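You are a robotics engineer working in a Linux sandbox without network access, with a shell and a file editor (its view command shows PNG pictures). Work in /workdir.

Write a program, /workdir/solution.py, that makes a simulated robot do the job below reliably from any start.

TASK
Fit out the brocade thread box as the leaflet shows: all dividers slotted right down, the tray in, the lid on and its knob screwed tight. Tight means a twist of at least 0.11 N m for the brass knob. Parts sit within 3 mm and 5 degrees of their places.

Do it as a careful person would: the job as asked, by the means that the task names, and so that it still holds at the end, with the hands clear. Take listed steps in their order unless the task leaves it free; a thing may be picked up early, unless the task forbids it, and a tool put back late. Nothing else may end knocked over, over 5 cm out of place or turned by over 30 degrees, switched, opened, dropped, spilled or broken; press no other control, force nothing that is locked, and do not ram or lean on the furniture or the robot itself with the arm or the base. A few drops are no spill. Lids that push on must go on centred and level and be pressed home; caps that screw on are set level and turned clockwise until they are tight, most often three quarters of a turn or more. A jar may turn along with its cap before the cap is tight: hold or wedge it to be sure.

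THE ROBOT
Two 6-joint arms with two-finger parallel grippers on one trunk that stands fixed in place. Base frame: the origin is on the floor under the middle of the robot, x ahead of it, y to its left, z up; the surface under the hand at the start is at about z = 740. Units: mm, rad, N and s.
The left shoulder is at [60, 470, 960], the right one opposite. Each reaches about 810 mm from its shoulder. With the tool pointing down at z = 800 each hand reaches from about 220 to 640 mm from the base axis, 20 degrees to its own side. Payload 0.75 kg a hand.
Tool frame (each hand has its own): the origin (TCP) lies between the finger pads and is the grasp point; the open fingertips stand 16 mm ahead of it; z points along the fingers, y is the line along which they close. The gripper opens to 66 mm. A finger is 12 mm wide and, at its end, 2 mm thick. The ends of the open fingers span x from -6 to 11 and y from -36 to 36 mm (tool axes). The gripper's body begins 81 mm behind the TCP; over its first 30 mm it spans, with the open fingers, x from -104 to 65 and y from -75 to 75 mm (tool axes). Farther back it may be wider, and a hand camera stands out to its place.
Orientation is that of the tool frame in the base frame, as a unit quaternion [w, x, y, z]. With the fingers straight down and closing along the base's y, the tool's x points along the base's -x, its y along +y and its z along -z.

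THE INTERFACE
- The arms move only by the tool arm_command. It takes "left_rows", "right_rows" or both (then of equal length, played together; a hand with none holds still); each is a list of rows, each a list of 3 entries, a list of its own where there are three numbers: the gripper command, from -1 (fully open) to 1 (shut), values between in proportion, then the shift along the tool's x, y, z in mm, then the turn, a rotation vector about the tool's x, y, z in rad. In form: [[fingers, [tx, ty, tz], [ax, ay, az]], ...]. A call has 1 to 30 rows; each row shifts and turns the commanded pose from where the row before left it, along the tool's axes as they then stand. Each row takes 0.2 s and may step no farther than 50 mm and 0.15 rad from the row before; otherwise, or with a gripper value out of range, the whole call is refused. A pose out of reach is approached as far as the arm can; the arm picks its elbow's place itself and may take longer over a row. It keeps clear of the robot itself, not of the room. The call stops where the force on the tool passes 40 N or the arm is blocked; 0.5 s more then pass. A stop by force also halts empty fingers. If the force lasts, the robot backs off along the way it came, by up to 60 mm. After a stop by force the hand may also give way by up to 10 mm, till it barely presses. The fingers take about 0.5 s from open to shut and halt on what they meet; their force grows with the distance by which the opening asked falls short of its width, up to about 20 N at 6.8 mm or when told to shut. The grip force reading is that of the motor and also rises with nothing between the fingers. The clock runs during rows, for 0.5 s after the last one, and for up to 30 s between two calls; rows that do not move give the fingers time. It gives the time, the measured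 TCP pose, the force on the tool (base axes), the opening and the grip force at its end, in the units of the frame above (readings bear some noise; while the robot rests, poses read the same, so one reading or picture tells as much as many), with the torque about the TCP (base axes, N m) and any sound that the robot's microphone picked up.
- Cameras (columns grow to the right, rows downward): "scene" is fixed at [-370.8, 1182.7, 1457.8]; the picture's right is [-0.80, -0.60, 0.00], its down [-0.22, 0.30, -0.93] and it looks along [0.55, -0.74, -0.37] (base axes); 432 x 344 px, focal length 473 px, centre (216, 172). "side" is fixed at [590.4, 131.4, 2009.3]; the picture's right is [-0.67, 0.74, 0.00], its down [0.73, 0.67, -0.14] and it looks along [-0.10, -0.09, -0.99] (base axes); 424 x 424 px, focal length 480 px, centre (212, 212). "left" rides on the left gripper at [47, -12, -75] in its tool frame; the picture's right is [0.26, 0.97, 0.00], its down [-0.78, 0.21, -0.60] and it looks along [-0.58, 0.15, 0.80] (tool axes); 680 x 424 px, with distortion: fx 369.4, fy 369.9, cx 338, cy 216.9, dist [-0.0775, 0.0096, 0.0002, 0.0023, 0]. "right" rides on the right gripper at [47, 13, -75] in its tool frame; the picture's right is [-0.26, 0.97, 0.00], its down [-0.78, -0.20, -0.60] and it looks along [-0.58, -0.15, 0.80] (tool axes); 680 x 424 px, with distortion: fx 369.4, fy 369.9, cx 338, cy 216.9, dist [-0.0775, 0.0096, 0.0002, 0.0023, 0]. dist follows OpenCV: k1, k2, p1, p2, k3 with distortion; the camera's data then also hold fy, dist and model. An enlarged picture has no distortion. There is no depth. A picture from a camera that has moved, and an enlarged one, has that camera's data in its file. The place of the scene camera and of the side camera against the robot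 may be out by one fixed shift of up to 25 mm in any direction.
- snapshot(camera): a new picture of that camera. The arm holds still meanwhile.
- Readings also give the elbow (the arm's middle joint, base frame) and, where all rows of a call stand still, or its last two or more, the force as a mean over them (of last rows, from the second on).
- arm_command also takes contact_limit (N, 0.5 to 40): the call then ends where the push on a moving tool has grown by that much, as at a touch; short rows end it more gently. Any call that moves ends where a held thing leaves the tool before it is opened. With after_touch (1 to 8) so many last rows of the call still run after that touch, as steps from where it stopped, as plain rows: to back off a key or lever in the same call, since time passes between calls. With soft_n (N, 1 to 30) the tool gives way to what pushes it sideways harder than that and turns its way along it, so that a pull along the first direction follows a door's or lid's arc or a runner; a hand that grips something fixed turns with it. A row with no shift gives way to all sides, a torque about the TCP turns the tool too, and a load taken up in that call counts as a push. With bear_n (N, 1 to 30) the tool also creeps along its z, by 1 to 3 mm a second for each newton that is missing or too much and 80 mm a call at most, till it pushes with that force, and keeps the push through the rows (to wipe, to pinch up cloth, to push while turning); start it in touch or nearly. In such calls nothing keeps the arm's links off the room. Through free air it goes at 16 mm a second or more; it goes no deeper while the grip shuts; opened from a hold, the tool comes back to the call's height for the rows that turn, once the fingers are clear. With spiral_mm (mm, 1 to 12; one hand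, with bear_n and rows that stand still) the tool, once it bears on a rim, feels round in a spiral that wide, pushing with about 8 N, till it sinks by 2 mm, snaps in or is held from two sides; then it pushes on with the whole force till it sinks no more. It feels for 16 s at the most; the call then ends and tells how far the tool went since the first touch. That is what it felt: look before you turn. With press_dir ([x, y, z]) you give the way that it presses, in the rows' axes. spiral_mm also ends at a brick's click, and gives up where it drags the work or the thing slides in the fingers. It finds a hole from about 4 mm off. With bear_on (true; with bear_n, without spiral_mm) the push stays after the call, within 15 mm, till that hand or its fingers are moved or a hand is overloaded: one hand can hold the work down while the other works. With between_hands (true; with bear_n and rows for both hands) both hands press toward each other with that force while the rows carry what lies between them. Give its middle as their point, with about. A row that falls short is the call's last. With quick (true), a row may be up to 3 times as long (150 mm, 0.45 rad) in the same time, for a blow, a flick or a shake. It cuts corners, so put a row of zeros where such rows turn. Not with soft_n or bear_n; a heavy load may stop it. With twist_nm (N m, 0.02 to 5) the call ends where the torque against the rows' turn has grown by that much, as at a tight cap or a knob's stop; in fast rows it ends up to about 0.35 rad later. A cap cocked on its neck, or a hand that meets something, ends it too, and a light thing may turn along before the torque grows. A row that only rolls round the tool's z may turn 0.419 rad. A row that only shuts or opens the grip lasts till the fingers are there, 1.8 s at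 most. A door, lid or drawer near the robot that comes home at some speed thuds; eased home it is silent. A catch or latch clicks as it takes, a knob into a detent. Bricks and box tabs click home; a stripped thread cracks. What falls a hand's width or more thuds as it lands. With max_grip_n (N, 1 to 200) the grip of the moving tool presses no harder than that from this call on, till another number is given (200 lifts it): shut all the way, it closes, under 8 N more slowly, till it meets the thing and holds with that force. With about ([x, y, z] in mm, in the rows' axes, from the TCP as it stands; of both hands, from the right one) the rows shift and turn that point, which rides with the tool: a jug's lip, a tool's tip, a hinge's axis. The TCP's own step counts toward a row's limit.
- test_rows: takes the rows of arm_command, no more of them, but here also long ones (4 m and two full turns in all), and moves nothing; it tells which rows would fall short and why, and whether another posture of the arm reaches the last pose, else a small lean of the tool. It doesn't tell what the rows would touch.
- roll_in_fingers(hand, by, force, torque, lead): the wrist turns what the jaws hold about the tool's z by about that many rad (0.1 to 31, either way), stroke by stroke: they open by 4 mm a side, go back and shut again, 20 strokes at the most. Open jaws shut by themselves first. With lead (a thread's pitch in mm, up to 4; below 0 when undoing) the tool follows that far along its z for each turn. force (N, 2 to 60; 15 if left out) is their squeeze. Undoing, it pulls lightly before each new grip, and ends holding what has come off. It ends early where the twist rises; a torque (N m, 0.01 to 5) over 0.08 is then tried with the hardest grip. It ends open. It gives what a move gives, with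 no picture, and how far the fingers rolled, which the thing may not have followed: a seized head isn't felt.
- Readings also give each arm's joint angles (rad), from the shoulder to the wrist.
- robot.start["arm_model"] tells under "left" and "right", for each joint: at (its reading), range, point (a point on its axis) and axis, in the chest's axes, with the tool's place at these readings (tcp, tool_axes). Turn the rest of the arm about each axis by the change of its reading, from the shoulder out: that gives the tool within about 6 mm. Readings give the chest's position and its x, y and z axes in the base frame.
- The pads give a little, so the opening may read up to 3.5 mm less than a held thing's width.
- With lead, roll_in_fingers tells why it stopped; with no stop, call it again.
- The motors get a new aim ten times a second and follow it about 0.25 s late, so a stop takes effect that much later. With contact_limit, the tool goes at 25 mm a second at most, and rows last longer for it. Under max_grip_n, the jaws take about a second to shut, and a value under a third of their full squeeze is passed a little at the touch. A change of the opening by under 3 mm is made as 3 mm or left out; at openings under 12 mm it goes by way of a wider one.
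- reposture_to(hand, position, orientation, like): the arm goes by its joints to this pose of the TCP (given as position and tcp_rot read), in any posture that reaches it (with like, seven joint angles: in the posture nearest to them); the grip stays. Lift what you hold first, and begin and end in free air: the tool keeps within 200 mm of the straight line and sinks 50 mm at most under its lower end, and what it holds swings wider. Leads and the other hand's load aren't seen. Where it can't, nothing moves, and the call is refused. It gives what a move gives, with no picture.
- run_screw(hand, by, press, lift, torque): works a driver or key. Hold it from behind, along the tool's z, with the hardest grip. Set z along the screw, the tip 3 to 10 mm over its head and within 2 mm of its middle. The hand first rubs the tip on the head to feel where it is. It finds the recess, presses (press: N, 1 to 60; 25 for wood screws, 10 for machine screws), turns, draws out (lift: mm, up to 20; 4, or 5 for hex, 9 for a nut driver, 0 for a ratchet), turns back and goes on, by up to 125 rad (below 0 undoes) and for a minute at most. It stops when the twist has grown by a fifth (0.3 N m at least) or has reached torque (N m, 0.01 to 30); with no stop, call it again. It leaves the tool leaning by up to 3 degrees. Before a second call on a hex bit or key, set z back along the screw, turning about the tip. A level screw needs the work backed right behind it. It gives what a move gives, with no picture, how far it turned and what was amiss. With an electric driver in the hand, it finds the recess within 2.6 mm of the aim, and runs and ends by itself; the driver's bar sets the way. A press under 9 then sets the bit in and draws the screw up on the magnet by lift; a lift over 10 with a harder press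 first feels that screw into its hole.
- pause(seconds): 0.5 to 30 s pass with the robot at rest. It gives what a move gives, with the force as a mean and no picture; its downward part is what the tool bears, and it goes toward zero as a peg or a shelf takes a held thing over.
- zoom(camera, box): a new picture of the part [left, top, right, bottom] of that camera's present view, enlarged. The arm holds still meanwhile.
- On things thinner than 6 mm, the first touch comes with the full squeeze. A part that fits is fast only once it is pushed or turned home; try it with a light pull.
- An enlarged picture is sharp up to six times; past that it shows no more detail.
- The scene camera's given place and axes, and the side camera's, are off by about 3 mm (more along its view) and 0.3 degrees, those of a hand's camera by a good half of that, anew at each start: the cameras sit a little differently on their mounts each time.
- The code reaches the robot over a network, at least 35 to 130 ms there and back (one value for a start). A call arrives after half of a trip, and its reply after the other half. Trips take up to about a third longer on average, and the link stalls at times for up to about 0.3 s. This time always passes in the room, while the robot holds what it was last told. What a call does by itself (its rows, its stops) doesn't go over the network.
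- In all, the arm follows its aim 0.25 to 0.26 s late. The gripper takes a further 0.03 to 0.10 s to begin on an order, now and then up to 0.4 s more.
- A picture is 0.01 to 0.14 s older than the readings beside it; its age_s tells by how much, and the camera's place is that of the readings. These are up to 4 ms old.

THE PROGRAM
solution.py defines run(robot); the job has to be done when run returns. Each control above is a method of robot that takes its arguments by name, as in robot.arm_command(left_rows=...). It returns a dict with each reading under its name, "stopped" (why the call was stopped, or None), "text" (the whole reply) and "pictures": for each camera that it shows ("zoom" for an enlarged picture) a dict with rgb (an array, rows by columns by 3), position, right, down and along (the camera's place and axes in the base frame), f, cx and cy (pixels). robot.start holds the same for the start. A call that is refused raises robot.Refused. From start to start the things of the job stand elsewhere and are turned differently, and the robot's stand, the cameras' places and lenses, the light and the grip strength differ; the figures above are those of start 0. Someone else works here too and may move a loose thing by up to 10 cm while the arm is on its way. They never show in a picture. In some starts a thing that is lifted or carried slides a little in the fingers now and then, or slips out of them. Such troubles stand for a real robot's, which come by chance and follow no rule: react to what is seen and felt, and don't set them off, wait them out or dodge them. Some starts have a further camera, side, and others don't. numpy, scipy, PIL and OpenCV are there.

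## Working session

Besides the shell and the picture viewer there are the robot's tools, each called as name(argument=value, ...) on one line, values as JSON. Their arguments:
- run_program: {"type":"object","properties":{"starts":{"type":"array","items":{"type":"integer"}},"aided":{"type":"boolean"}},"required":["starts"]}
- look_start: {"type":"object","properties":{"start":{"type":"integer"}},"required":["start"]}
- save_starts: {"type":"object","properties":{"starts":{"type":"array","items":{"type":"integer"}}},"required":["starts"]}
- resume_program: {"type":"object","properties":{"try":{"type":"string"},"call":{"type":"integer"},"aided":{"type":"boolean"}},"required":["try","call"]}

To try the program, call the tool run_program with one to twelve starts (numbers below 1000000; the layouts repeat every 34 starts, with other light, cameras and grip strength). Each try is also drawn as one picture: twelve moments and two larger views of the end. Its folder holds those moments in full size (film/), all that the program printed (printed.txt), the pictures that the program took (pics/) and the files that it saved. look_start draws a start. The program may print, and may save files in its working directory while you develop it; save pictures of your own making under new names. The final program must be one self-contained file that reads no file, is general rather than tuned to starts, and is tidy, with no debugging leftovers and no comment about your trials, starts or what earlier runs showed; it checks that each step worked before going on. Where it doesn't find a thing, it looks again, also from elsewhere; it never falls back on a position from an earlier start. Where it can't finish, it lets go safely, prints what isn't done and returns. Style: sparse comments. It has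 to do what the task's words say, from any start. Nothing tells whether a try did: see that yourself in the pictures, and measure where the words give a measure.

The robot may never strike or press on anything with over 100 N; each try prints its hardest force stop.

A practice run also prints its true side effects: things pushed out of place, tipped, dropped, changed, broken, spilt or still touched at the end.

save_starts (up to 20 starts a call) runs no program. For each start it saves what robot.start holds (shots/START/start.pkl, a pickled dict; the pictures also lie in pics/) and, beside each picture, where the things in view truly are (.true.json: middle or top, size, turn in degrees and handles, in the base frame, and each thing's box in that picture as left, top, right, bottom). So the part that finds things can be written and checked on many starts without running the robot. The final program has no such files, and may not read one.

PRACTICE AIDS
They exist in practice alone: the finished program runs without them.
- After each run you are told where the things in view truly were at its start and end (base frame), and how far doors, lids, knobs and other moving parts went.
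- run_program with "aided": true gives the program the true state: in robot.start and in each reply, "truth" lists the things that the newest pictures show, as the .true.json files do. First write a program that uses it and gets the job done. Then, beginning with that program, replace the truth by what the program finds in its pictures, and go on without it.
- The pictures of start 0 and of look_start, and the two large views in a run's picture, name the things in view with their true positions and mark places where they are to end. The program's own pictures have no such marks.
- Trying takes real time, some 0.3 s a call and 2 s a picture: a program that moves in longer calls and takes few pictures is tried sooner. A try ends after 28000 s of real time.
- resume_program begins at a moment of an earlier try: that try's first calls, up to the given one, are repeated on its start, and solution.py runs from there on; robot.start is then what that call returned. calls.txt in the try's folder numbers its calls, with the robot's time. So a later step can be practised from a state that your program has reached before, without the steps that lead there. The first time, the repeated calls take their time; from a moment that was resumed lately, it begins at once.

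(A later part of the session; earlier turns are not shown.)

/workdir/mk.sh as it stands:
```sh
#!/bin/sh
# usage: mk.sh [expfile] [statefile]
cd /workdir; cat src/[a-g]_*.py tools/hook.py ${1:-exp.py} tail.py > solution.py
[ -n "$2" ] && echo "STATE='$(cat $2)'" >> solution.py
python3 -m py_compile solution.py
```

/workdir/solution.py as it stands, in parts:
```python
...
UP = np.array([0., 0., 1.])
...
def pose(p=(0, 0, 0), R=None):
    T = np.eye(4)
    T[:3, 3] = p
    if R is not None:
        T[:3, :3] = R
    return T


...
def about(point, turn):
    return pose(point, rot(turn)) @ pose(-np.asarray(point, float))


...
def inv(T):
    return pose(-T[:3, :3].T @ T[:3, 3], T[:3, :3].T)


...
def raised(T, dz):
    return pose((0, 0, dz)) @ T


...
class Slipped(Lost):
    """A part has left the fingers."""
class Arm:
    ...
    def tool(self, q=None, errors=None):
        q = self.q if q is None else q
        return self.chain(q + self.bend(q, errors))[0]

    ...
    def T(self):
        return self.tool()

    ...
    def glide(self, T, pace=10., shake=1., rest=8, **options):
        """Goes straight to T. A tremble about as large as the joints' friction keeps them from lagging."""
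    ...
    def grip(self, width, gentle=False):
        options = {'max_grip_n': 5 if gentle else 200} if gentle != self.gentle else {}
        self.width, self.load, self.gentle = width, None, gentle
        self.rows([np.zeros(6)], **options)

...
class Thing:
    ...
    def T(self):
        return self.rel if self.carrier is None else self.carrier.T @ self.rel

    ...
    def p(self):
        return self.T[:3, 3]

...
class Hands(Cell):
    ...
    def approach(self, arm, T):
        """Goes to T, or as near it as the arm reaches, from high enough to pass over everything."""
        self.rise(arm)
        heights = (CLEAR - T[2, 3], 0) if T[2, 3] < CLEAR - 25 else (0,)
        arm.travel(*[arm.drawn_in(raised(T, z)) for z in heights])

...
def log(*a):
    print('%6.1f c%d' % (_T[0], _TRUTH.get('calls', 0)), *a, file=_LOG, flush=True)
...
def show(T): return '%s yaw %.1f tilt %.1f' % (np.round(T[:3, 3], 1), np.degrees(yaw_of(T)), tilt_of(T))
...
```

```bash
cd /workdir && d=$(ls -d runs/* | sort -V | tail -1); echo $d; grep -v "settle\|  fit" $d/log.txt | cut -c1-240
```

```text
runs/100_start178
1010.4 c523 pattern 3390 0.7818131984641805 98
1010.4 c523 ######## CASE (25, 20) 20 None
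1010.4 c523 ===== lid right cost 3.7 lean 9
1040.7 c538 at grasp [-1.5 -0.7 -1.4] [ 0.1 -0.2  0.2]
1041.6 c539 shut 5.1 [2.3 2.3 5. ]
1044.4 c540 lift 5.1 [4.  2.3 8.5] [-0.6  1.  -0.2] [-2.2 -1.7 -2.5]
1049.7 c542 DROP AT [336.2  30.  904.2] yaw 93.2 tilt 1.9 box [349.3   1.5 744.5] yaw 73.2 tilt 0.3
1052.7 c545 LOST let go on purpose
1060.6 c549   recognised 95 49 [337.4  30.3 826. ] yaw 93.1 tilt 0.9 [([341.0, 32.0, 834.0], 0, -86.0)] [337.4  30.2 836. ]
1060.6 c549 ===== lid right cost 1.1 lean 9
1070.1 c554   recognised 96 397 [338.4  30.1 823.2] yaw 93.0 tilt 0.5 [([341.0, 32.0, 834.0], 0, -86.0)] [338.3  30.2 833.2]
1073.8 c557   recognised 97 281 [337.6  29.9 822.2] yaw 93.0 tilt 0.6 [([341.0, 32.0, 834.0], 0, -86.0)] [337.6  30.  832.2]
1083.7 c561 at grasp [ 0.7 -0.1  0.3] [ 0.1  0.2 -0.1]
1084.7 c562 shut 5.1 [1.5 0.6 0.3]
1087.4 c563 lift 5.1 [1.7 0.3 4.6] [ 0.1  0.6 -0.2] [ 1.7  3.9 -1.7]
1103.5 c571 down [ 7.9 -6.  10.6] [-4.5 -4.  -0.3] [0.3 0.6 0.9] 5.1
1106.5 c572 rub [-3.1 -0.4  1.4] [-4.4 -3.6 -1. ] [3.6 7.2 0.9] 5.1
1109.4 c573 rub [-0.9 -1.2  1. ] [-4.6 -3.8 -1. ] [-4.3 -8.2  3.8] 5.1
1112.3 c574 rub [-0.1 -1.6  0.9] [-4.5 -3.6 -1.1] [-3.4 -8.4  1.9] 5.1
1140.2 c587 LID? [-0.1  0.1] [347.9   4.1 746.5] yaw 72.5 tilt 0.0 [348.2  -0.3 743.6] yaw 73.1 tilt 0.0
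1140.2 c588 TRUTH after [('t tray', [352.0, 3.0, 803.0], 0, -106.0), ('de lid', [351.0, 5.0, 828.0], 0, -106.0), ('ad box', [352.0, 4.0, 785.0], 0, -106.0)]
1140.2 c589 LEANS after [0, 3, 5] [] [] [0] [0]
1140.2 c589 ######## CASE (0, -90) 0 None
1140.2 c589 ===== lid right cost 0.1 lean 9
1150.0 c594   recognised 101 367 [347.8   3.8 817.7] yaw 72.9 tilt 0.4 [([351.0, 5.0, 828.0], 0, -106.0)] [347.8   3.9 827.7]
1153.7 c597   recognised 102 244 [347.6   3.4 816.7] yaw 72.8 tilt 0.5 [([351.0, 5.0, 828.0], 0, -106.0)] [347.6   3.5 826.7]
1163.7 c601 at grasp [0.1 0.3 0.6] [-0.2  0.1 -0.4]
1164.6 c602 shut 5.1 [0.8 1.8 0.7]
1167.4 c603 lift 5.1 [ 0.9 -0.2  0.4] [-0.1  0.2  0. ] [-1.8 -3.2 -3.7]
1170.3 c605 DROP AT [434.2 -23.3 925.1] yaw 73.0 tilt 0.7 box [348.    1.9 745.1] yaw 72.8 tilt 0.0
1171.2 c606 TEXT arm_command heard: thud
1173.3 c608 LOST let go on purpose
1183.0 c615   recognised 104 20 [459.5 -24.6 789.4] yaw 73.0 tilt 38.6 [([469.0, -24.0, 795.0], 39, -106.0)] [465.5 -26.3 797.2]
1183.0 c615 ===== lid right cost 25.9 lean 27
1192.2 c620   recognised 105 347 [461.3 -23.7 790. ] yaw 72.9 tilt 38.8 [([469.0, -24.0, 795.0], 39, -106.0)] [467.3 -25.5 797.8]
1196.2 c623   recognised 106 210 [461.  -24.5 787.2] yaw 72.8 tilt 38.9 [([469.0, -24.0, 795.0], 39, -106.0)] [467.  -26.4 795. ]
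1208.7 c628 at grasp [-0.  -0.3  0.5] [ 0.2 -0.   0.1]
1209.6 c629 shut 5.1 [4.8 2.6 2.6]
1212.4 c630 lift 4.7 [ 1.9 -4.9  6.3] [ 0.2  0.7 -0. ] [ 4.7  4.6 -2. ]
1232.0 c639 down [ 8.4 -6.3  9. ] [-4.4 -4.  -0.1] [0.2 1.2 0.4] 5.1
1234.9 c640 rub [-2.1 -0.9  1. ] [-4.6 -3.8 -0.5] [2.8 5.7 1.8] 5.1
1237.8 c641 rub [-0.7 -1.4  1. ] [-4.6 -4.  -0.5] [-2.7 -6.1  4.2] 5.1
1240.8 c642 rub [ 0.3 -0.9  1.2] [-4.6 -4.  -0.5] [-2.5 -4.8  6.8] 5.1
1268.8 c655 LID? [-0.1 -0.4] [346.5   4.6 746.2] yaw 72.5 tilt 0.0 [347.6   1.  743.6] yaw 72.6 tilt 0.0
1268.8 c656 TRUTH after [('t tray', [350.0, 4.0, 803.0], 0, -106.0), ('de lid', [349.0, 6.0, 828.0], 0, -106.0), ('ad box', [350.0, 5.0, 785.0], 0, -106.0)]
1268.8 c657 LEANS after [0, 3, 4] [] [] [0] [0]
1268.8 c657 ######## CASE (125, 0) 10 None
1268.8 c657 ===== lid right cost 0.1 lean 9
1278.7 c662   recognised 110 345 [346.1   5.  817.7] yaw 72.7 tilt 0.4 [([349.0, 6.0, 828.0], 0, -106.0)] [346.1   5.1 827.7]
1282.3 c665   recognised 111 283 [346.    4.6 816.9] yaw 72.6 tilt 0.4 [([349.0, 6.0, 828.0], 0, -106.0)] [345.9   4.6 826.9]
1294.8 c670 at grasp [-0.1 -0.1 -0.6] [ 0.1 -0.1 -0.1]
1295.8 c671 shut 5.1 [-1.9 -2.4 -0.3]
1298.5 c672 lift 5.1 [2.9 0.2 7.4] [0.1 0.7 0.1] [ 0.6  1.  -2.7]
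1301.2 c674 DROP AT [344.8  43.7 925.5] yaw 81.9 tilt 0.6 box [347.    2.8 744.9] yaw 72.5 tilt 0.0
1302.2 c675 TEXT arm_command heard: thud
1304.2 c677 LOST let go on purpose
1312.1 c681   recognised 112 74 [342.7  45.2 825.8] yaw 81.4 tilt 0.4 [([346.0, 47.0, 834.0], 0, -98.0)] [342.7  45.1 835.8]
1312.1 c681 ===== lid left cost 0.4 lean 9
1321.0 c686   recognised 113 415 [343.4  45.7 824.9] yaw 81.5 tilt 0.4 [([346.0, 47.0, 834.0], 0, -98.0)] [343.4  45.7 834.9]
1324.7 c689   recognised 114 322 [343.8  46.  825.2] yaw 81.4 tilt 0.2 [([346.0, 47.0, 834.0], 0, -98.0)] [343.9  46.  835.2]
1337.0 c694 at grasp [ 0.6 -0.9 -1. ] [ 0.4  0.1 -0. ]
1337.9 c695 shut 5.1 [ 1.4 -2.3 -0.2]
1340.5 c696 lift 5.1 [ 3.5 -0.5  2.3] [0.2 0.8 0. ] [-2.3  2.5 -3.4]
1356.5 c704 down [-6.7 -7.  11.8] [-4.8  3.5  0.2] [ 0.  -0.5 -0.3] 5.1
1359.5 c705 rub [ 3.8  2.7 -0.6] [-4.4  3.2 -0. ] [ 4.6 -7.1  0.4] 5.1
1362.5 c706 rub [ 1.1 -0.3 -1.1] [-4.4  3.2 -0. ] [-4.4  6.5  3. ] 5.1
1365.4 c707 rub [ 0.3 -1.3 -0.9] [-4.4  3.2  0.1] [-4.9  7.4  2.1] 5.1
1392.8 c720 LID? [-1.1  1.6] [346.1   2.8 744.7] yaw 72.7 tilt 0.0 [344.5   6.  745.9] yaw 72.4 tilt 0.0
1392.8 c721 TRUTH after [('t tray', [349.0, 4.0, 803.0], 0, -106.0), ('de lid', [349.0, 4.0, 828.0], 0, -106.0), ('ad box', [348.0, 5.0, 785.0], 0, -106.0)]
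1392.8 c722 LEANS after [0, 2, 3] [] [] [0] [0]
1392.8 c722 ######## CASE (-170, -270) 20 800
1392.8 c722 ===== lid right cost 0.2 lean 9
1402.9 c727   recognised 118 390 [345.6   2.9 817.9] yaw 72.9 tilt 0.5 [([349.0, 4.0, 828.0], 0, -106.0)] [345.6   3.  827.9]
1406.5 c730   recognised 119 273 [345.6   2.8 816.7] yaw 72.8 tilt 0.4 [([349.0, 4.0, 828.0], 0, -106.0)] [345.5   2.8 826.7]
1418.8 c735 at grasp [0.  0.1 0.5] [-0.1  0.  -0.1]
1419.8 c736 shut 5.1 [2.1 2.3 1.7]
1422.5 c737 lift 5.1 [ 3.1 -0.1  2.9] [ 0.   0.6 -0.2] [-1.8 -2.  -2.9]
1427.7 c739 DROP AT [ 553.  -237.5  807.3] yaw 92.2 tilt 0.9 box [345.3   4.4 745.3] yaw 72.6 tilt 0.0
1430.7 c742 LOST let go on purpose
1441.7 c749   recognised 120 102 [ 552.6 -234.4  761.2] yaw 92.5 tilt 0.3 [([558.0, -232.0, 768.0], 0, -86.0)] [ 552.5 -234.4  771.2]
1441.7 c749 ===== lid right cost 3.3 lean 9
1450.7 c754   recognised 121 977 [ 552.7 -235.7  760.8] yaw 92.4 tilt 0.2 [([558.0, -232.0, 768.0], 0, -86.0)] [ 552.7 -235.7  770.8]
1454.9 c757   recognised 122 341 [ 552.4 -235.8  759.9] yaw 92.5 tilt 0.1 [([558.0, -232.0, 768.0], 0, -86.0)] [ 552.4 -235.8  769.9]
1467.2 c762 at grasp [-0.9  0.7 -0.7] [-0.1 -0.2  0.1]
1468.2 c763 shut 5.1 [-2.2 -0.9 -0.2]
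1470.9 c764 lift 5.1 [3.7 1.5 5.5] [-0.3  0.6  0.1] [ 2.   0.5 -1.5]
1486.5 c771 down [ 7.5 -6.1 10.4] [-4.3 -4.2 -0.1] [-0.4  1.1  0.3] 5.1
1489.5 c772 rub [-2.4 -0.8  0.6] [-4.5 -3.8 -0.4] [4.3 8.1 1.2] 5.1
1492.4 c773 rub [-0.4 -1.4 -0. ] [-4.7 -3.8 -0.4] [-3.8 -6.   1. ] 5.1
1495.4 c774 rub [ 0.  -1.5 -0. ] [-4.7 -3.8 -0.4] [-3.9 -8.1  1.6] 5.1
1524.1 c787 LID? [-0.6 -0.9] [343.6   4.4 746.7] yaw 72.4 tilt 0.0 [344.   -0.9 743.9] yaw 72.6 tilt 0.0
1524.1 c788 TRUTH after [('t tray', [348.0, 3.0, 803.0], 0, -106.0), ('de lid', [347.0, 6.0, 828.0], 0, -106.0), ('ad box', [347.0, 4.0, 785.0], 0, -106.0)]
1524.1 c789 LEANS after [0, 2, 2] [] [] [0] [0]
1524.1 c789 ######## CASE (-40, -80) -30 None
1524.1 c789 ===== lid right cost 0.2 lean 9
1534.0 c794   recognised 126 351 [344.2   4.1 818.3] yaw 72.6 tilt 0.5 [([347.0, 6.0, 828.0], 0, -106.0)] [344.2   4.1 828.3]
1537.7 c797   recognised 127 273 [343.3   4.  816.8] yaw 72.7 tilt 0.4 [([347.0, 6.0, 828.0], 0, -106.0)] [343.3   4.  826.8]
1547.4 c801 at grasp [ 0.9  0.6 -1.1] [-0.  -0.   0.2]
1548.4 c802 shut 5.1 [ 1.3  2.1 -0.4]
1551.1 c803 lift 5.1 [1.2 0.3 2.1] [ 0.1  0.5 -0.2] [-1.  -2.5 -2.7]
1554.2 c805 DROP AT [406.2 -57.3 911.3] yaw 42.7 tilt 0.6 box [343.8   1.8 745.3] yaw 72.5 tilt 0.0
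1555.2 c806 TEXT arm_command heard: thud
1557.5 c808 LOST let go on purpose
1564.2 c812   recognised 128 84 [468.5 -84.7 747.7] yaw 70.8 tilt 0.5 [([473.0, -82.0, 756.0], 0, -108.0)] [468.5 -84.6 757.7]
1564.2 c812 ===== lid right cost 0.9 lean 9
1573.4 c817   recognised 129 398 [469.4 -84.6 747.6] yaw 70.8 tilt 0.3 [([473.0, -82.0, 756.0], 0, -108.0)] [469.4 -84.6 757.6]
1577.5 c820   recognised 130 250 [468.8 -85.7 746.2] yaw 70.6 tilt 0.4 [([473.0, -82.0, 756.0], 0, -108.0)] [468.8 -85.6 756.2]
1592.5 c826 at grasp [-0.  -0.6 -1.1] [-0.  -0.3  0.3]
1593.5 c827 shut 5.1 [1.8 1.7 0.7]
1596.3 c828 lift 5.1 [ 3.7 -0.2  4.8] [-0.2  0.7  0.4] [-1.5 -1.5 -2.6]
1613.3 c836 down [ 6.7 -5.2  8.1] [-4.3 -3.7 -0.3] [ 0.2 -0.2  0.5] 5.1
1616.2 c837 rub [-1.9 -1.   0.1] [-4.3 -3.3 -0.7] [5.4 7.3 2.2] 5.1
1619.2 c838 rub [-1.3 -1.  -0.1] [-4.4 -3.4 -0.8] [-2.8 -5.3  2.4] 5.1
1622.2 c839 rub [ 0.1 -1.2 -0.2] [-4.3 -3.5 -0.9] [-2.9 -6.   2.8] 5.1
1650.5 c852 LID? [ 0.3 -0.8] [342.3   3.5 745.1] yaw 72.4 tilt 0.0 [341.7  -1.2 743.7] yaw 72.4 tilt 0.0
1650.5 c853 TRUTH after [('t tray', [345.0, 3.0, 803.0], 0, -107.0), ('de lid', [344.0, 5.0, 828.0], 0, -107.0), ('ad box', [345.0, 4.0, 785.0], 0, -107.0)]
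1650.5 c854 LEANS after [0, 2, 2] [] [] [0] [0]
```

```bash
cd /workdir && cat > exp_falls.py <<'E'
CASES = [((0, 0), 0), ((0, -90), 0), ((15, 10), 8), ((-110, 0), 0), ((30, 0), 0), ((-60, -50), 20), ((0, -25), 0), ((-90, -70), -15), ((-3, 4), 2), ((-40, -15), -10)]
_Job = Job
class Job(_Job):
    queue = None
    def hover(c, arm, p, T):
        if c.queue is None:
            k = int(abs(c.robot.start['left_position'][0] * 10 + c.robot.start['right_position'][1] * 30))
            c.queue = [CASES[k % 10], CASES[(k + 3) % 10]]
        if p is not c.tray or not c.queue:
            return _Job.hover(c, arm, p, T)
        shift, yaw = c.queue.pop(0)
        U = pose((*(c.box.T[:2, :2] @ shift), 0)) @ about(T[:3, 3], np.radians(yaw) * UP) @ T
        c.approach(arm, U @ inv(p.rel))
        log('DROP AT', shift, yaw, show(inv(c.box.T) @ p.T))
        arm.grip(arm.load + 8)
        arm.glide(raised(arm.tool(arm.goal), 30), 25, 0, 0)
        arm.grip(0)
        raise Slipped('let go on purpose')
main = run
E
./mk.sh exp_falls.py && tail -c 600 solution.py
```

```text
    if p is not c.tray or not c.queue:
            return _Job.hover(c, arm, p, T)
        shift, yaw = c.queue.pop(0)
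        U = pose((*(c.box.T[:2, :2] @ shift), 0)) @ about(T[:3, 3], np.radians(yaw) * UP) @ T
        c.approach(arm, U @ inv(p.rel))
        log('DROP AT', shift, yaw, show(inv(c.box.T) @ p.T))
        arm.grip(arm.load + 8)
        arm.glide(raised(arm.tool(arm.goal), 30), 25, 0, 0)
        arm.grip(0)
        raise Slipped('let go on purpose')
main = run
def run(robot):
    try: main(Spy(robot))
    except Exception as e:
        log(_tb.format_exc()); print('EXC',repr(e))
```

run_program(starts=[200,201,202,203,204,205,206,207,208,209], aided=true)

```text
start 200: the program ran to its end; ended at 883 s after 453 calls; force stops 0; side effects: none; picture: runs/101_start200/film.png
truly, at the start (base frame, mm): low divider middle [365.0, 250.0, 757.0], turned -90.0 degrees; cross divider middle [405.0, 250.0, 766.0], turned -90.0 degrees; low divider middle [445.0, 250.0, 757.0], turned -90.0 degrees; cross divider middle [485.0, 250.0, 766.0], turned -90.0 degrees; long divider middle [525.0, 250.0, 766.0], turned -90.0 degrees; low divider middle [565.0, 250.0, 757.0], turned -90.0 degrees; cross divider middle [605.0, 250.0, 766.0], turned -90.0 degrees; long divider middle [645.0, 250.0, 766.0], turned -90.0 degrees; lift-out tray middle [398.0, -361.0, 759.0], turned 103.0 degrees; brocade lid middle [595.0, -270.0, 768.0], turned -92.0 degrees; brass knob middle [334.0, -128.0, 755.0], turned 92.0 degrees; brocade thread box middle [525.0, -10.0, 785.0], turned -90.0 degrees; cartonnage board middle [505.0, -10.0, 749.0], turned -90.0 degrees
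truly, at the end (base frame, mm): low divider middle [353.0, 249.0, 757.0], turned -89.0 degrees; cross divider middle [369.0, -14.0, 770.0], turned -21.0 degrees; low divider middle [433.0, 249.0, 757.0], turned -89.0 degrees; cross divider middle [386.0, 29.0, 770.0], turned -22.0 degrees; long divider middle [366.0, 38.0, 770.0], turned -112.0 degrees; low divider middle [553.0, 251.0, 757.0], turned -89.0 degrees; cross divider middle [404.0, 73.0, 770.0], turned -22.0 degrees; long divider middle [406.0, 22.0, 770.0], turned -112.0 degrees; lift-out tray middle [491.0, -17.0, 799.0], turned 68.0 degrees; brocade lid middle [588.0, -269.0, 768.0], turned -91.0 degrees; brass knob middle [326.0, -130.0, 755.0], turned 92.0 degrees
Looking for the tray again: let go on purpose.
Looking for the tray again: the tray is not where it was.
Looking for the tray again: the tray is not where it was.
Looking for the tray again: the tray is not where it was.
Looking for the tray again: the tray is not where it was.
Looking for the tray again: the tray is not where it was.
Looking for the tray again: the tray is not where it was.
Stopped: the tray could not be fitted
Not fitted: tray, low, low, low, lid, knob

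start 201: the program ran to its end; ended at 1798 s after 903 calls; force stops 0; side effects: none; picture: runs/101_start201/film.png
truly, at the start (base frame, mm): low divider middle [365.0, 250.0, 757.0], turned -90.0 degrees; cross divider middle [405.0, 250.0, 766.0], turned -90.0 degrees; low divider middle [445.0, 250.0, 757.0], turned -90.0 degrees; cross divider middle [485.0, 250.0, 766.0], turned -90.0 degrees; long divider middle [525.0, 250.0, 766.0], turned -90.0 degrees; low divider middle [565.0, 250.0, 757.0], turned -90.0 degrees; cross divider middle [605.0, 250.0, 766.0], turned -90.0 degrees; long divider middle [645.0, 250.0, 766.0], turned -90.0 degrees; lift-out tray middle [415.0, -270.0, 759.0], turned -87.0 degrees; brocade lid middle [595.0, -270.0, 768.0], turned -92.0 degrees; brass knob middle [362.0, -100.0, 755.0], turned 83.0 degrees; brocade thread box middle [525.0, -10.0, 785.0], turned -90.0 degrees; cartonnage board middle [505.0, -10.0, 749.0], turned -90.0 degrees
truly, at the end (base frame, mm): low divider middle [352.0, -46.0, 805.0], turned -28.0 degrees; cross divider middle [351.0, -46.0, 770.0], turned -28.0 degrees; low divider middle [374.0, -4.0, 805.0], turned -27.0 degrees; cross divider middle [373.0, -4.0, 770.0], turned -28.0 degrees; long divider middle [354.0, 6.0, 770.0], turned -117.0 degrees; low divider middle [396.0, 38.0, 805.0], turned -24.0 degrees; cross divider middle [394.0, 38.0, 770.0], turned -28.0 degrees; long divider middle [391.0, -14.0, 770.0], turned -118.0 degrees; lift-out tray middle [374.0, -4.0, 803.0], turned -118.0 degrees; brocade lid middle [373.0, -5.0, 828.0], turned -117.0 degrees; brass knob middle [373.0, -5.0, 838.0], turned -113.0 degrees
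Looking for the tray again: let go on purpose.
Looking for the tray again: let go on purpose.
All parts are fitted and the knob is tight.

start 202: the program ran to its end; ended at 907 s after 469 calls; force stops 0; side effects: none; picture: runs/101_start202/film.png
truly, at the start (base frame, mm): low divider middle [465.0, 300.0, 757.0], turned -90.0 degrees; cross divider middle [505.0, 300.0, 766.0], turned -90.0 degrees; low divider middle [545.0, 300.0, 757.0], turned -90.0 degrees; cross divider middle [585.0, 300.0, 766.0], turned -90.0 degrees; long divider middle [625.0, 300.0, 766.0], turned -90.0 degrees; low divider middle [665.0, 300.0, 757.0], turned -90.0 degrees; cross divider middle [705.0, 300.0, 766.0], turned -90.0 degrees; long divider middle [745.0, 300.0, 766.0], turned -90.0 degrees; lift-out tray middle [487.0, -277.0, 759.0], turned 77.0 degrees; brocade lid middle [695.0, -220.0, 768.0], turned -92.0 degrees; brass knob middle [452.0, -20.0, 755.0], turned 140.0 degrees; brocade thread box middle [625.0, 40.0, 785.0], turned -90.0 degrees; cartonnage board middle [605.0, 40.0, 749.0], turned -90.0 degrees
truly, at the end (base frame, mm): low divider middle [455.0, 305.0, 757.0], turned -88.0 degrees; cross divider middle [464.0, -29.0, 770.0], turned 159.0 degrees; low divider middle [534.0, 307.0, 757.0], turned -88.0 degrees; cross divider middle [480.0, 15.0, 770.0], turned -21.0 degrees; long divider middle [460.0, 23.0, 770.0], turned -111.0 degrees; low divider middle [655.0, 310.0, 757.0], turned -88.0 degrees; cross divider middle [498.0, 58.0, 770.0], turned -21.0 degrees; long divider middle [500.0, 7.0, 770.0], turned -111.0 degrees; lift-out tray middle [590.0, -16.0, 799.0], turned 69.0 degrees; brocade lid middle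 [699.0, -208.0, 768.0], turned -90.0 degrees; brass knob middle [562.0, 420.0, 755.0], turned 175.0 degrees
Looking for the cross again: the cross is not where it was.
Looking for the tray again: let go on purpose.
Stopped: the tray is out of reach
Not fitted: tray, low, low, low, lid, knob

start 203: the program ran to its end; ended at 705 s after 361 calls; force stops 0; side effects: none; picture: runs/101_start203/film.png
truly, at the start (base frame, mm): low divider middle [315.0, 250.0, 757.0], turned -90.0 degrees; cross divider middle [355.0, 250.0, 766.0], turned -90.0 degrees; low divider middle [395.0, 250.0, 757.0], turned -90.0 degrees; cross divider middle [435.0, 250.0, 766.0], turned -90.0 degrees; long divider middle [475.0, 250.0, 766.0], turned -90.0 degrees; low divider middle [515.0, 250.0, 757.0], turned -90.0 degrees; cross divider middle [555.0, 250.0, 766.0], turned -90.0 degrees; long divider middle [595.0, 250.0, 766.0], turned -90.0 degrees; lift-out tray middle [349.0, -290.0, 759.0], turned -69.0 degrees; brocade lid middle [545.0, -270.0, 768.0], turned -92.0 degrees; brass knob middle [301.0, -143.0, 755.0], turned 19.0 degrees; brocade thread box middle [475.0, -10.0, 785.0], turned -90.0 degrees; cartonnage board middle [455.0, -10.0, 749.0], turned -90.0 degrees
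truly, at the end (base frame, mm): low divider middle [321.0, 251.0, 757.0], turned -90.0 degrees; cross divider middle [326.0, -22.0, 770.0], turned -23.0 degrees; low divider middle [401.0, 250.0, 757.0], turned -90.0 degrees; cross divider middle [345.0, 21.0, 770.0], turned -24.0 degrees; long divider middle [325.0, 29.0, 770.0], turned -114.0 degrees; low divider middle [521.0, 249.0, 757.0], turned -90.0 degrees; cross divider middle [364.0, 63.0, 770.0], turned -24.0 degrees; long divider middle [365.0, 12.0, 770.0], turned -114.0 degrees; lift-out tray middle [282.0, -118.0, 806.0], turned 67.0 degrees; brocade lid middle [546.0, -271.0, 768.0], turned -92.0 degrees; brass knob middle [303.0, -142.0, 755.0], turned 18.0 degrees
Looking for the tray again: let go on purpose.
Stopped: the tray is out of reach
Not fitted: tray, low, low, low, lid, knob

start 204: the program ran to its end; ended at 1060 s after 519 calls; force stops 0; side effects: none; picture: runs/101_start204/film.png
truly, at the start (base frame, mm): low divider middle [365.0, 200.0, 757.0], turned -90.0 degrees; cross divider middle [405.0, 200.0, 766.0], turned -90.0 degrees; low divider middle [445.0, 200.0, 757.0], turned -90.0 degrees; cross divider middle [485.0, 200.0, 766.0], turned -90.0 degrees; long divider middle [525.0, 200.0, 766.0], turned -90.0 degrees; low divider middle [565.0, 200.0, 757.0], turned -90.0 degrees; cross divider middle [605.0, 200.0, 766.0], turned -90.0 degrees; long divider middle [645.0, 200.0, 766.0], turned -90.0 degrees; lift-out tray middle [394.0, -393.0, 759.0], turned -69.0 degrees; brocade lid middle [595.0, -320.0, 768.0], turned -92.0 degrees; brass knob middle [336.0, -106.0, 755.0], turned -170.0 degrees; brocade thread box middle [525.0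, -60.0, 785.0], turned -90.0 degrees; cartonnage board middle [505.0, -60.0, 749.0], turned -90.0 degrees
truly, at the end (base frame, mm): low divider middle [354.0, 202.0, 757.0], turned -89.0 degrees; cross divider middle [365.0, -54.0, 770.0], turned -22.0 degrees; low divider middle [434.0, 203.0, 757.0], turned -89.0 degrees; cross divider middle [383.0, -10.0, 770.0], turned -22.0 degrees; long divider middle [363.0, -2.0, 770.0], turned -112.0 degrees; low divider middle [554.0, 205.0, 757.0], turned -89.0 degrees; cross divider middle [401.0, 33.0, 770.0], turned -22.0 degrees; long divider middle [403.0, -18.0, 770.0], turned -112.0 degrees; lift-out tray middle [448.0, -156.0, 799.0], turned -123.0 degrees; brocade lid middle [592.0, -314.0, 768.0], turned -91.0 degrees; brass knob middle [401.0, -221.0, 755.0], turned 178.0 degrees
Looking for the tray again: let go on purpose.
Looking for the tray again: the tray is not where it was.
Looking for the tray again: the tray is not where it was.
Looking for the tray again: the tray is not where it was.
Looking for the tray again: the tray is not where it was.
Looking for the tray again: the tray is not where it was.
Looking for the tray again: the tray is not where it was.
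Stopped: the tray could not be fitted
Not fitted: tray, low, low, low, lid, knob

start 205: the program ran to its end; ended at 810 s after 415 calls; force stops 0; side effects: none; picture: runs/101_start205/film.png
truly, at the start (base frame, mm): low divider middle [415.0, 300.0, 757.0], turned -90.0 degrees; cross divider middle [455.0, 300.0, 766.0], turned -90.0 degrees; low divider middle [495.0, 300.0, 757.0], turned -90.0 degrees; cross divider middle [535.0, 300.0, 766.0], turned -90.0 degrees; long divider middle [575.0, 300.0, 766.0], turned -90.0 degrees; low divider middle [615.0, 300.0, 757.0], turned -90.0 degrees; cross divider middle [655.0, 300.0, 766.0], turned -90.0 degrees; long divider middle [695.0, 300.0, 766.0], turned -90.0 degrees; lift-out tray middle [465.0, -220.0, 759.0], turned -87.0 degrees; brocade lid middle [645.0, -220.0, 768.0], turned -92.0 degrees; brass knob middle [414.0, -85.0, 755.0], turned 132.0 degrees; brocade thread box middle [575.0, 40.0, 785.0], turned -90.0 degrees; cartonnage board middle [555.0, 40.0, 749.0], turned -90.0 degrees
truly, at the end (base frame, mm): low divider middle [406.0, 295.0, 757.0], turned -89.0 degrees; cross divider middle [419.0, 37.0, 770.0], turned -23.0 degrees; low divider middle [486.0, 296.0, 757.0], turned -89.0 degrees; cross divider middle [437.0, 80.0, 770.0], turned -23.0 degrees; long divider middle [418.0, 88.0, 770.0], turned -113.0 degrees; low divider middle [606.0, 297.0, 757.0], turned -89.0 degrees; cross divider middle [455.0, 123.0, 770.0], turned -23.0 degrees; long divider middle [457.0, 72.0, 770.0], turned -113.0 degrees; lift-out tray middle [386.0, -56.0, 809.0], turned -110.0 degrees; brocade lid middle [642.0, -222.0, 768.0], turned -91.0 degrees; brass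 knob middle [482.0, 403.0, 755.0], turned -100.0 degrees
Looking for the tray again: let go on purpose.
Stopped: the tray is out of reach
Not fitted: tray, low, low, low, lid, knob

start 206: the program ran to its end; ended at 1578 s after 801 calls; force stops 0; side effects: none; picture: runs/101_start206/film.png
truly, at the start (base frame, mm): low divider middle [465.0, 350.0, 757.0], turned -90.0 degrees; cross divider middle [505.0, 350.0, 766.0], turned -90.0 degrees; low divider middle [545.0, 350.0, 757.0], turned -90.0 degrees; cross divider middle [585.0, 350.0, 766.0], turned -90.0 degrees; long divider middle [625.0, 350.0, 766.0], turned -90.0 degrees; low divider middle [665.0, 350.0, 757.0], turned -90.0 degrees; cross divider middle [705.0, 350.0, 766.0], turned -90.0 degrees; long divider middle [745.0, 350.0, 766.0], turned -90.0 degrees; lift-out tray middle [519.0, -245.0, 759.0], turned -102.0 degrees; brocade lid middle [695.0, -170.0, 768.0], turned -92.0 degrees; brass knob middle [416.0, -33.0, 755.0], turned 21.0 degrees; brocade thread box middle [625.0, 90.0, 785.0], turned -90.0 degrees; cartonnage board middle [605.0, 90.0, 749.0], turned -90.0 degrees
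truly, at the end (base frame, mm): low divider middle [448.0, -18.0, 804.0], turned 153.0 degrees; cross divider middle [447.0, -19.0, 770.0], turned -27.0 degrees; low divider middle [469.0, 24.0, 804.0], turned -27.0 degrees; cross divider middle [469.0, 23.0, 770.0], turned -27.0 degrees; long divider middle [450.0, 33.0, 770.0], turned -117.0 degrees; low divider middle [491.0, 66.0, 804.0], turned -27.0 degrees; cross divider middle [490.0, 66.0, 770.0], turned -27.0 degrees; long divider middle [488.0, 14.0, 770.0], turned -117.0 degrees; lift-out tray middle [469.0, 24.0, 803.0], turned -117.0 degrees; brocade lid middle [469.0, 23.0, 828.0], turned -117.0 degrees; brass knob middle [469.0, 23.0, 838.0], turned -101.0 degrees
Looking for the tray again: let go on purpose.
All parts are fitted and the knob is tight.

start 207: the program ran to its end; ended at 981 s after 492 calls; force stops 0; side effects: none; picture: runs/101_start207/film.png
truly, at the start (base frame, mm): low divider middle [365.0, 250.0, 757.0], turned -90.0 degrees; cross divider middle [405.0, 250.0, 766.0], turned -90.0 degrees; low divider middle [445.0, 250.0, 757.0], turned -90.0 degrees; cross divider middle [485.0, 250.0, 766.0], turned -90.0 degrees; long divider middle [525.0, 250.0, 766.0], turned -90.0 degrees; low divider middle [565.0, 250.0, 757.0], turned -90.0 degrees; cross divider middle [605.0, 250.0, 766.0], turned -90.0 degrees; long divider middle [645.0, 250.0, 766.0], turned -90.0 degrees; lift-out tray middle [422.0, -227.0, 759.0], turned 80.0 degrees; brocade lid middle [595.0, -270.0, 768.0], turned -92.0 degrees; brass knob middle [341.0, -65.0, 755.0], turned -89.0 degrees; brocade thread box middle [525.0, -10.0, 785.0], turned -90.0 degrees;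 cartonnage board middle [505.0, -10.0, 749.0], turned -90.0 degrees
truly, at the end (base frame, mm): low divider middle [357.0, 250.0, 757.0], turned -90.0 degrees; cross divider middle [365.0, -33.0, 770.0], turned -26.0 degrees; low divider middle [438.0, 250.0, 757.0], turned -90.0 degrees; cross divider middle [385.0, 10.0, 770.0], turned -26.0 degrees; long divider middle [365.0, 19.0, 770.0], turned -115.0 degrees; low divider middle [557.0, 251.0, 757.0], turned -90.0 degrees; cross divider middle [405.0, 52.0, 770.0], turned -26.0 degrees; long divider middle [404.0, 0.0, 770.0], turned -115.0 degrees; lift-out tray middle [459.0, -134.0, 795.0], turned 53.0 degrees; brocade lid middle [591.0, -268.0, 768.0], turned -92.0 degrees; brass knob middle [431.0, -377.0, 755.0], turned -145.0 degrees
Looking for the tray again: let go on purpose.
Looking for the tray again: the tray is not where it was.
Looking for the tray again: the tray is not where it was.
Looking for the tray again: the tray is not where it was.
Looking for the tray again: the tray is not where it was.
Looking for the tray again: the tray is not where it was.
Looking for the tray again: the tray is not where it was.
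Stopped: the tray could not be fitted
Not fitted: tray, low, low, low, lid, knob

start 208: the program ran to its end; ended at 1624 s after 838 calls; force stops 0; side effects: none; picture: runs/101_start208/film.png
truly, at the start (base frame, mm): low divider middle [365.0, 250.0, 757.0], turned -90.0 degrees; cross divider middle [405.0, 250.0, 766.0], turned -90.0 degrees; low divider middle [445.0, 250.0, 757.0], turned -90.0 degrees; cross divider middle [485.0, 250.0, 766.0], turned -90.0 degrees; long divider middle [525.0, 250.0, 766.0], turned -90.0 degrees; low divider middle [565.0, 250.0, 757.0], turned -90.0 degrees; cross divider middle [605.0, 250.0, 766.0], turned -90.0 degrees; long divider middle [645.0, 250.0, 766.0], turned -90.0 degrees; lift-out tray middle [415.0, -270.0, 759.0], turned -87.0 degrees; brocade lid middle [595.0, -270.0, 768.0], turned -92.0 degrees; brass knob middle [335.0, -95.0, 755.0], turned -24.0 degrees; brocade thread box middle [525.0, -10.0, 785.0], turned -90.0 degrees; cartonnage board middle [505.0, -10.0, 749.0], turned -90.0 degrees
truly, at the end (base frame, mm): low divider middle [360.0, -5.0, 804.0], turned -25.0 degrees; cross divider middle [359.0, -4.0, 770.0], turned -24.0 degrees; low divider middle [379.0, 39.0, 804.0], turned -25.0 degrees; cross divider middle [379.0, 38.0, 770.0], turned -25.0 degrees; long divider middle [359.0, 48.0, 770.0], turned -114.0 degrees; low divider middle [399.0, 81.0, 804.0], turned -24.0 degrees; cross divider middle [398.0, 81.0, 770.0], turned -25.0 degrees; long divider middle [398.0, 30.0, 770.0], turned -114.0 degrees; lift-out tray middle [379.0, 38.0, 803.0], turned -114.0 degrees; brocade lid middle [379.0, 38.0, 828.0], turned -115.0 degrees; brass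 knob middle [379.0, 38.0, 838.0], turned -108.0 degrees
All parts are fitted and the knob is tight.

start 209: the program ran to its end; ended at 1695 s after 852 calls; force stops 0; side effects: none; picture: runs/101_start209/film.png
truly, at the start (base frame, mm): low divider middle [465.0, 300.0, 757.0], turned -90.0 degrees; cross divider middle [505.0, 300.0, 766.0], turned -90.0 degrees; low divider middle [545.0, 300.0, 757.0], turned -90.0 degrees; cross divider middle [585.0, 300.0, 766.0], turned -90.0 degrees; long divider middle [625.0, 300.0, 766.0], turned -90.0 degrees; low divider middle [665.0, 300.0, 757.0], turned -90.0 degrees; cross divider middle [705.0, 300.0, 766.0], turned -90.0 degrees; long divider middle [745.0, 300.0, 766.0], turned -90.0 degrees; lift-out tray middle [515.0, -220.0, 759.0], turned -87.0 degrees; brocade lid middle [695.0, -220.0, 768.0], turned -92.0 degrees; brass knob middle [466.0, -52.0, 755.0], turned -17.0 degrees; brocade thread box middle [625.0, 40.0, 785.0], turned -90.0 degrees; cartonnage board middle [605.0, 40.0, 749.0], turned -90.0 degrees
truly, at the end (base frame, mm): low divider middle [460.0, -33.0, 804.0], turned 170.0 degrees; cross divider middle [460.0, -33.0, 770.0], turned 170.0 degrees; low divider middle [469.0, 13.0, 804.0], turned -11.0 degrees; cross divider middle [469.0, 13.0, 770.0], turned -11.0 degrees; long divider middle [447.0, 18.0, 770.0], turned -101.0 degrees; low divider middle [478.0, 60.0, 804.0], turned -11.0 degrees; cross divider middle [477.0, 59.0, 770.0], turned -11.0 degrees; long divider middle [490.0, 10.0, 770.0], turned -101.0 degrees; lift-out tray middle [469.0, 14.0, 803.0], turned -101.0 degrees; brocade lid middle [469.0, 13.0, 828.0], turned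 -101.0 degrees; brass knob middle [469.0, 13.0, 838.0], turned -164.0 degrees
Looking for the tray again: let go on purpose.
All parts are fitted and the knob is tight.
```

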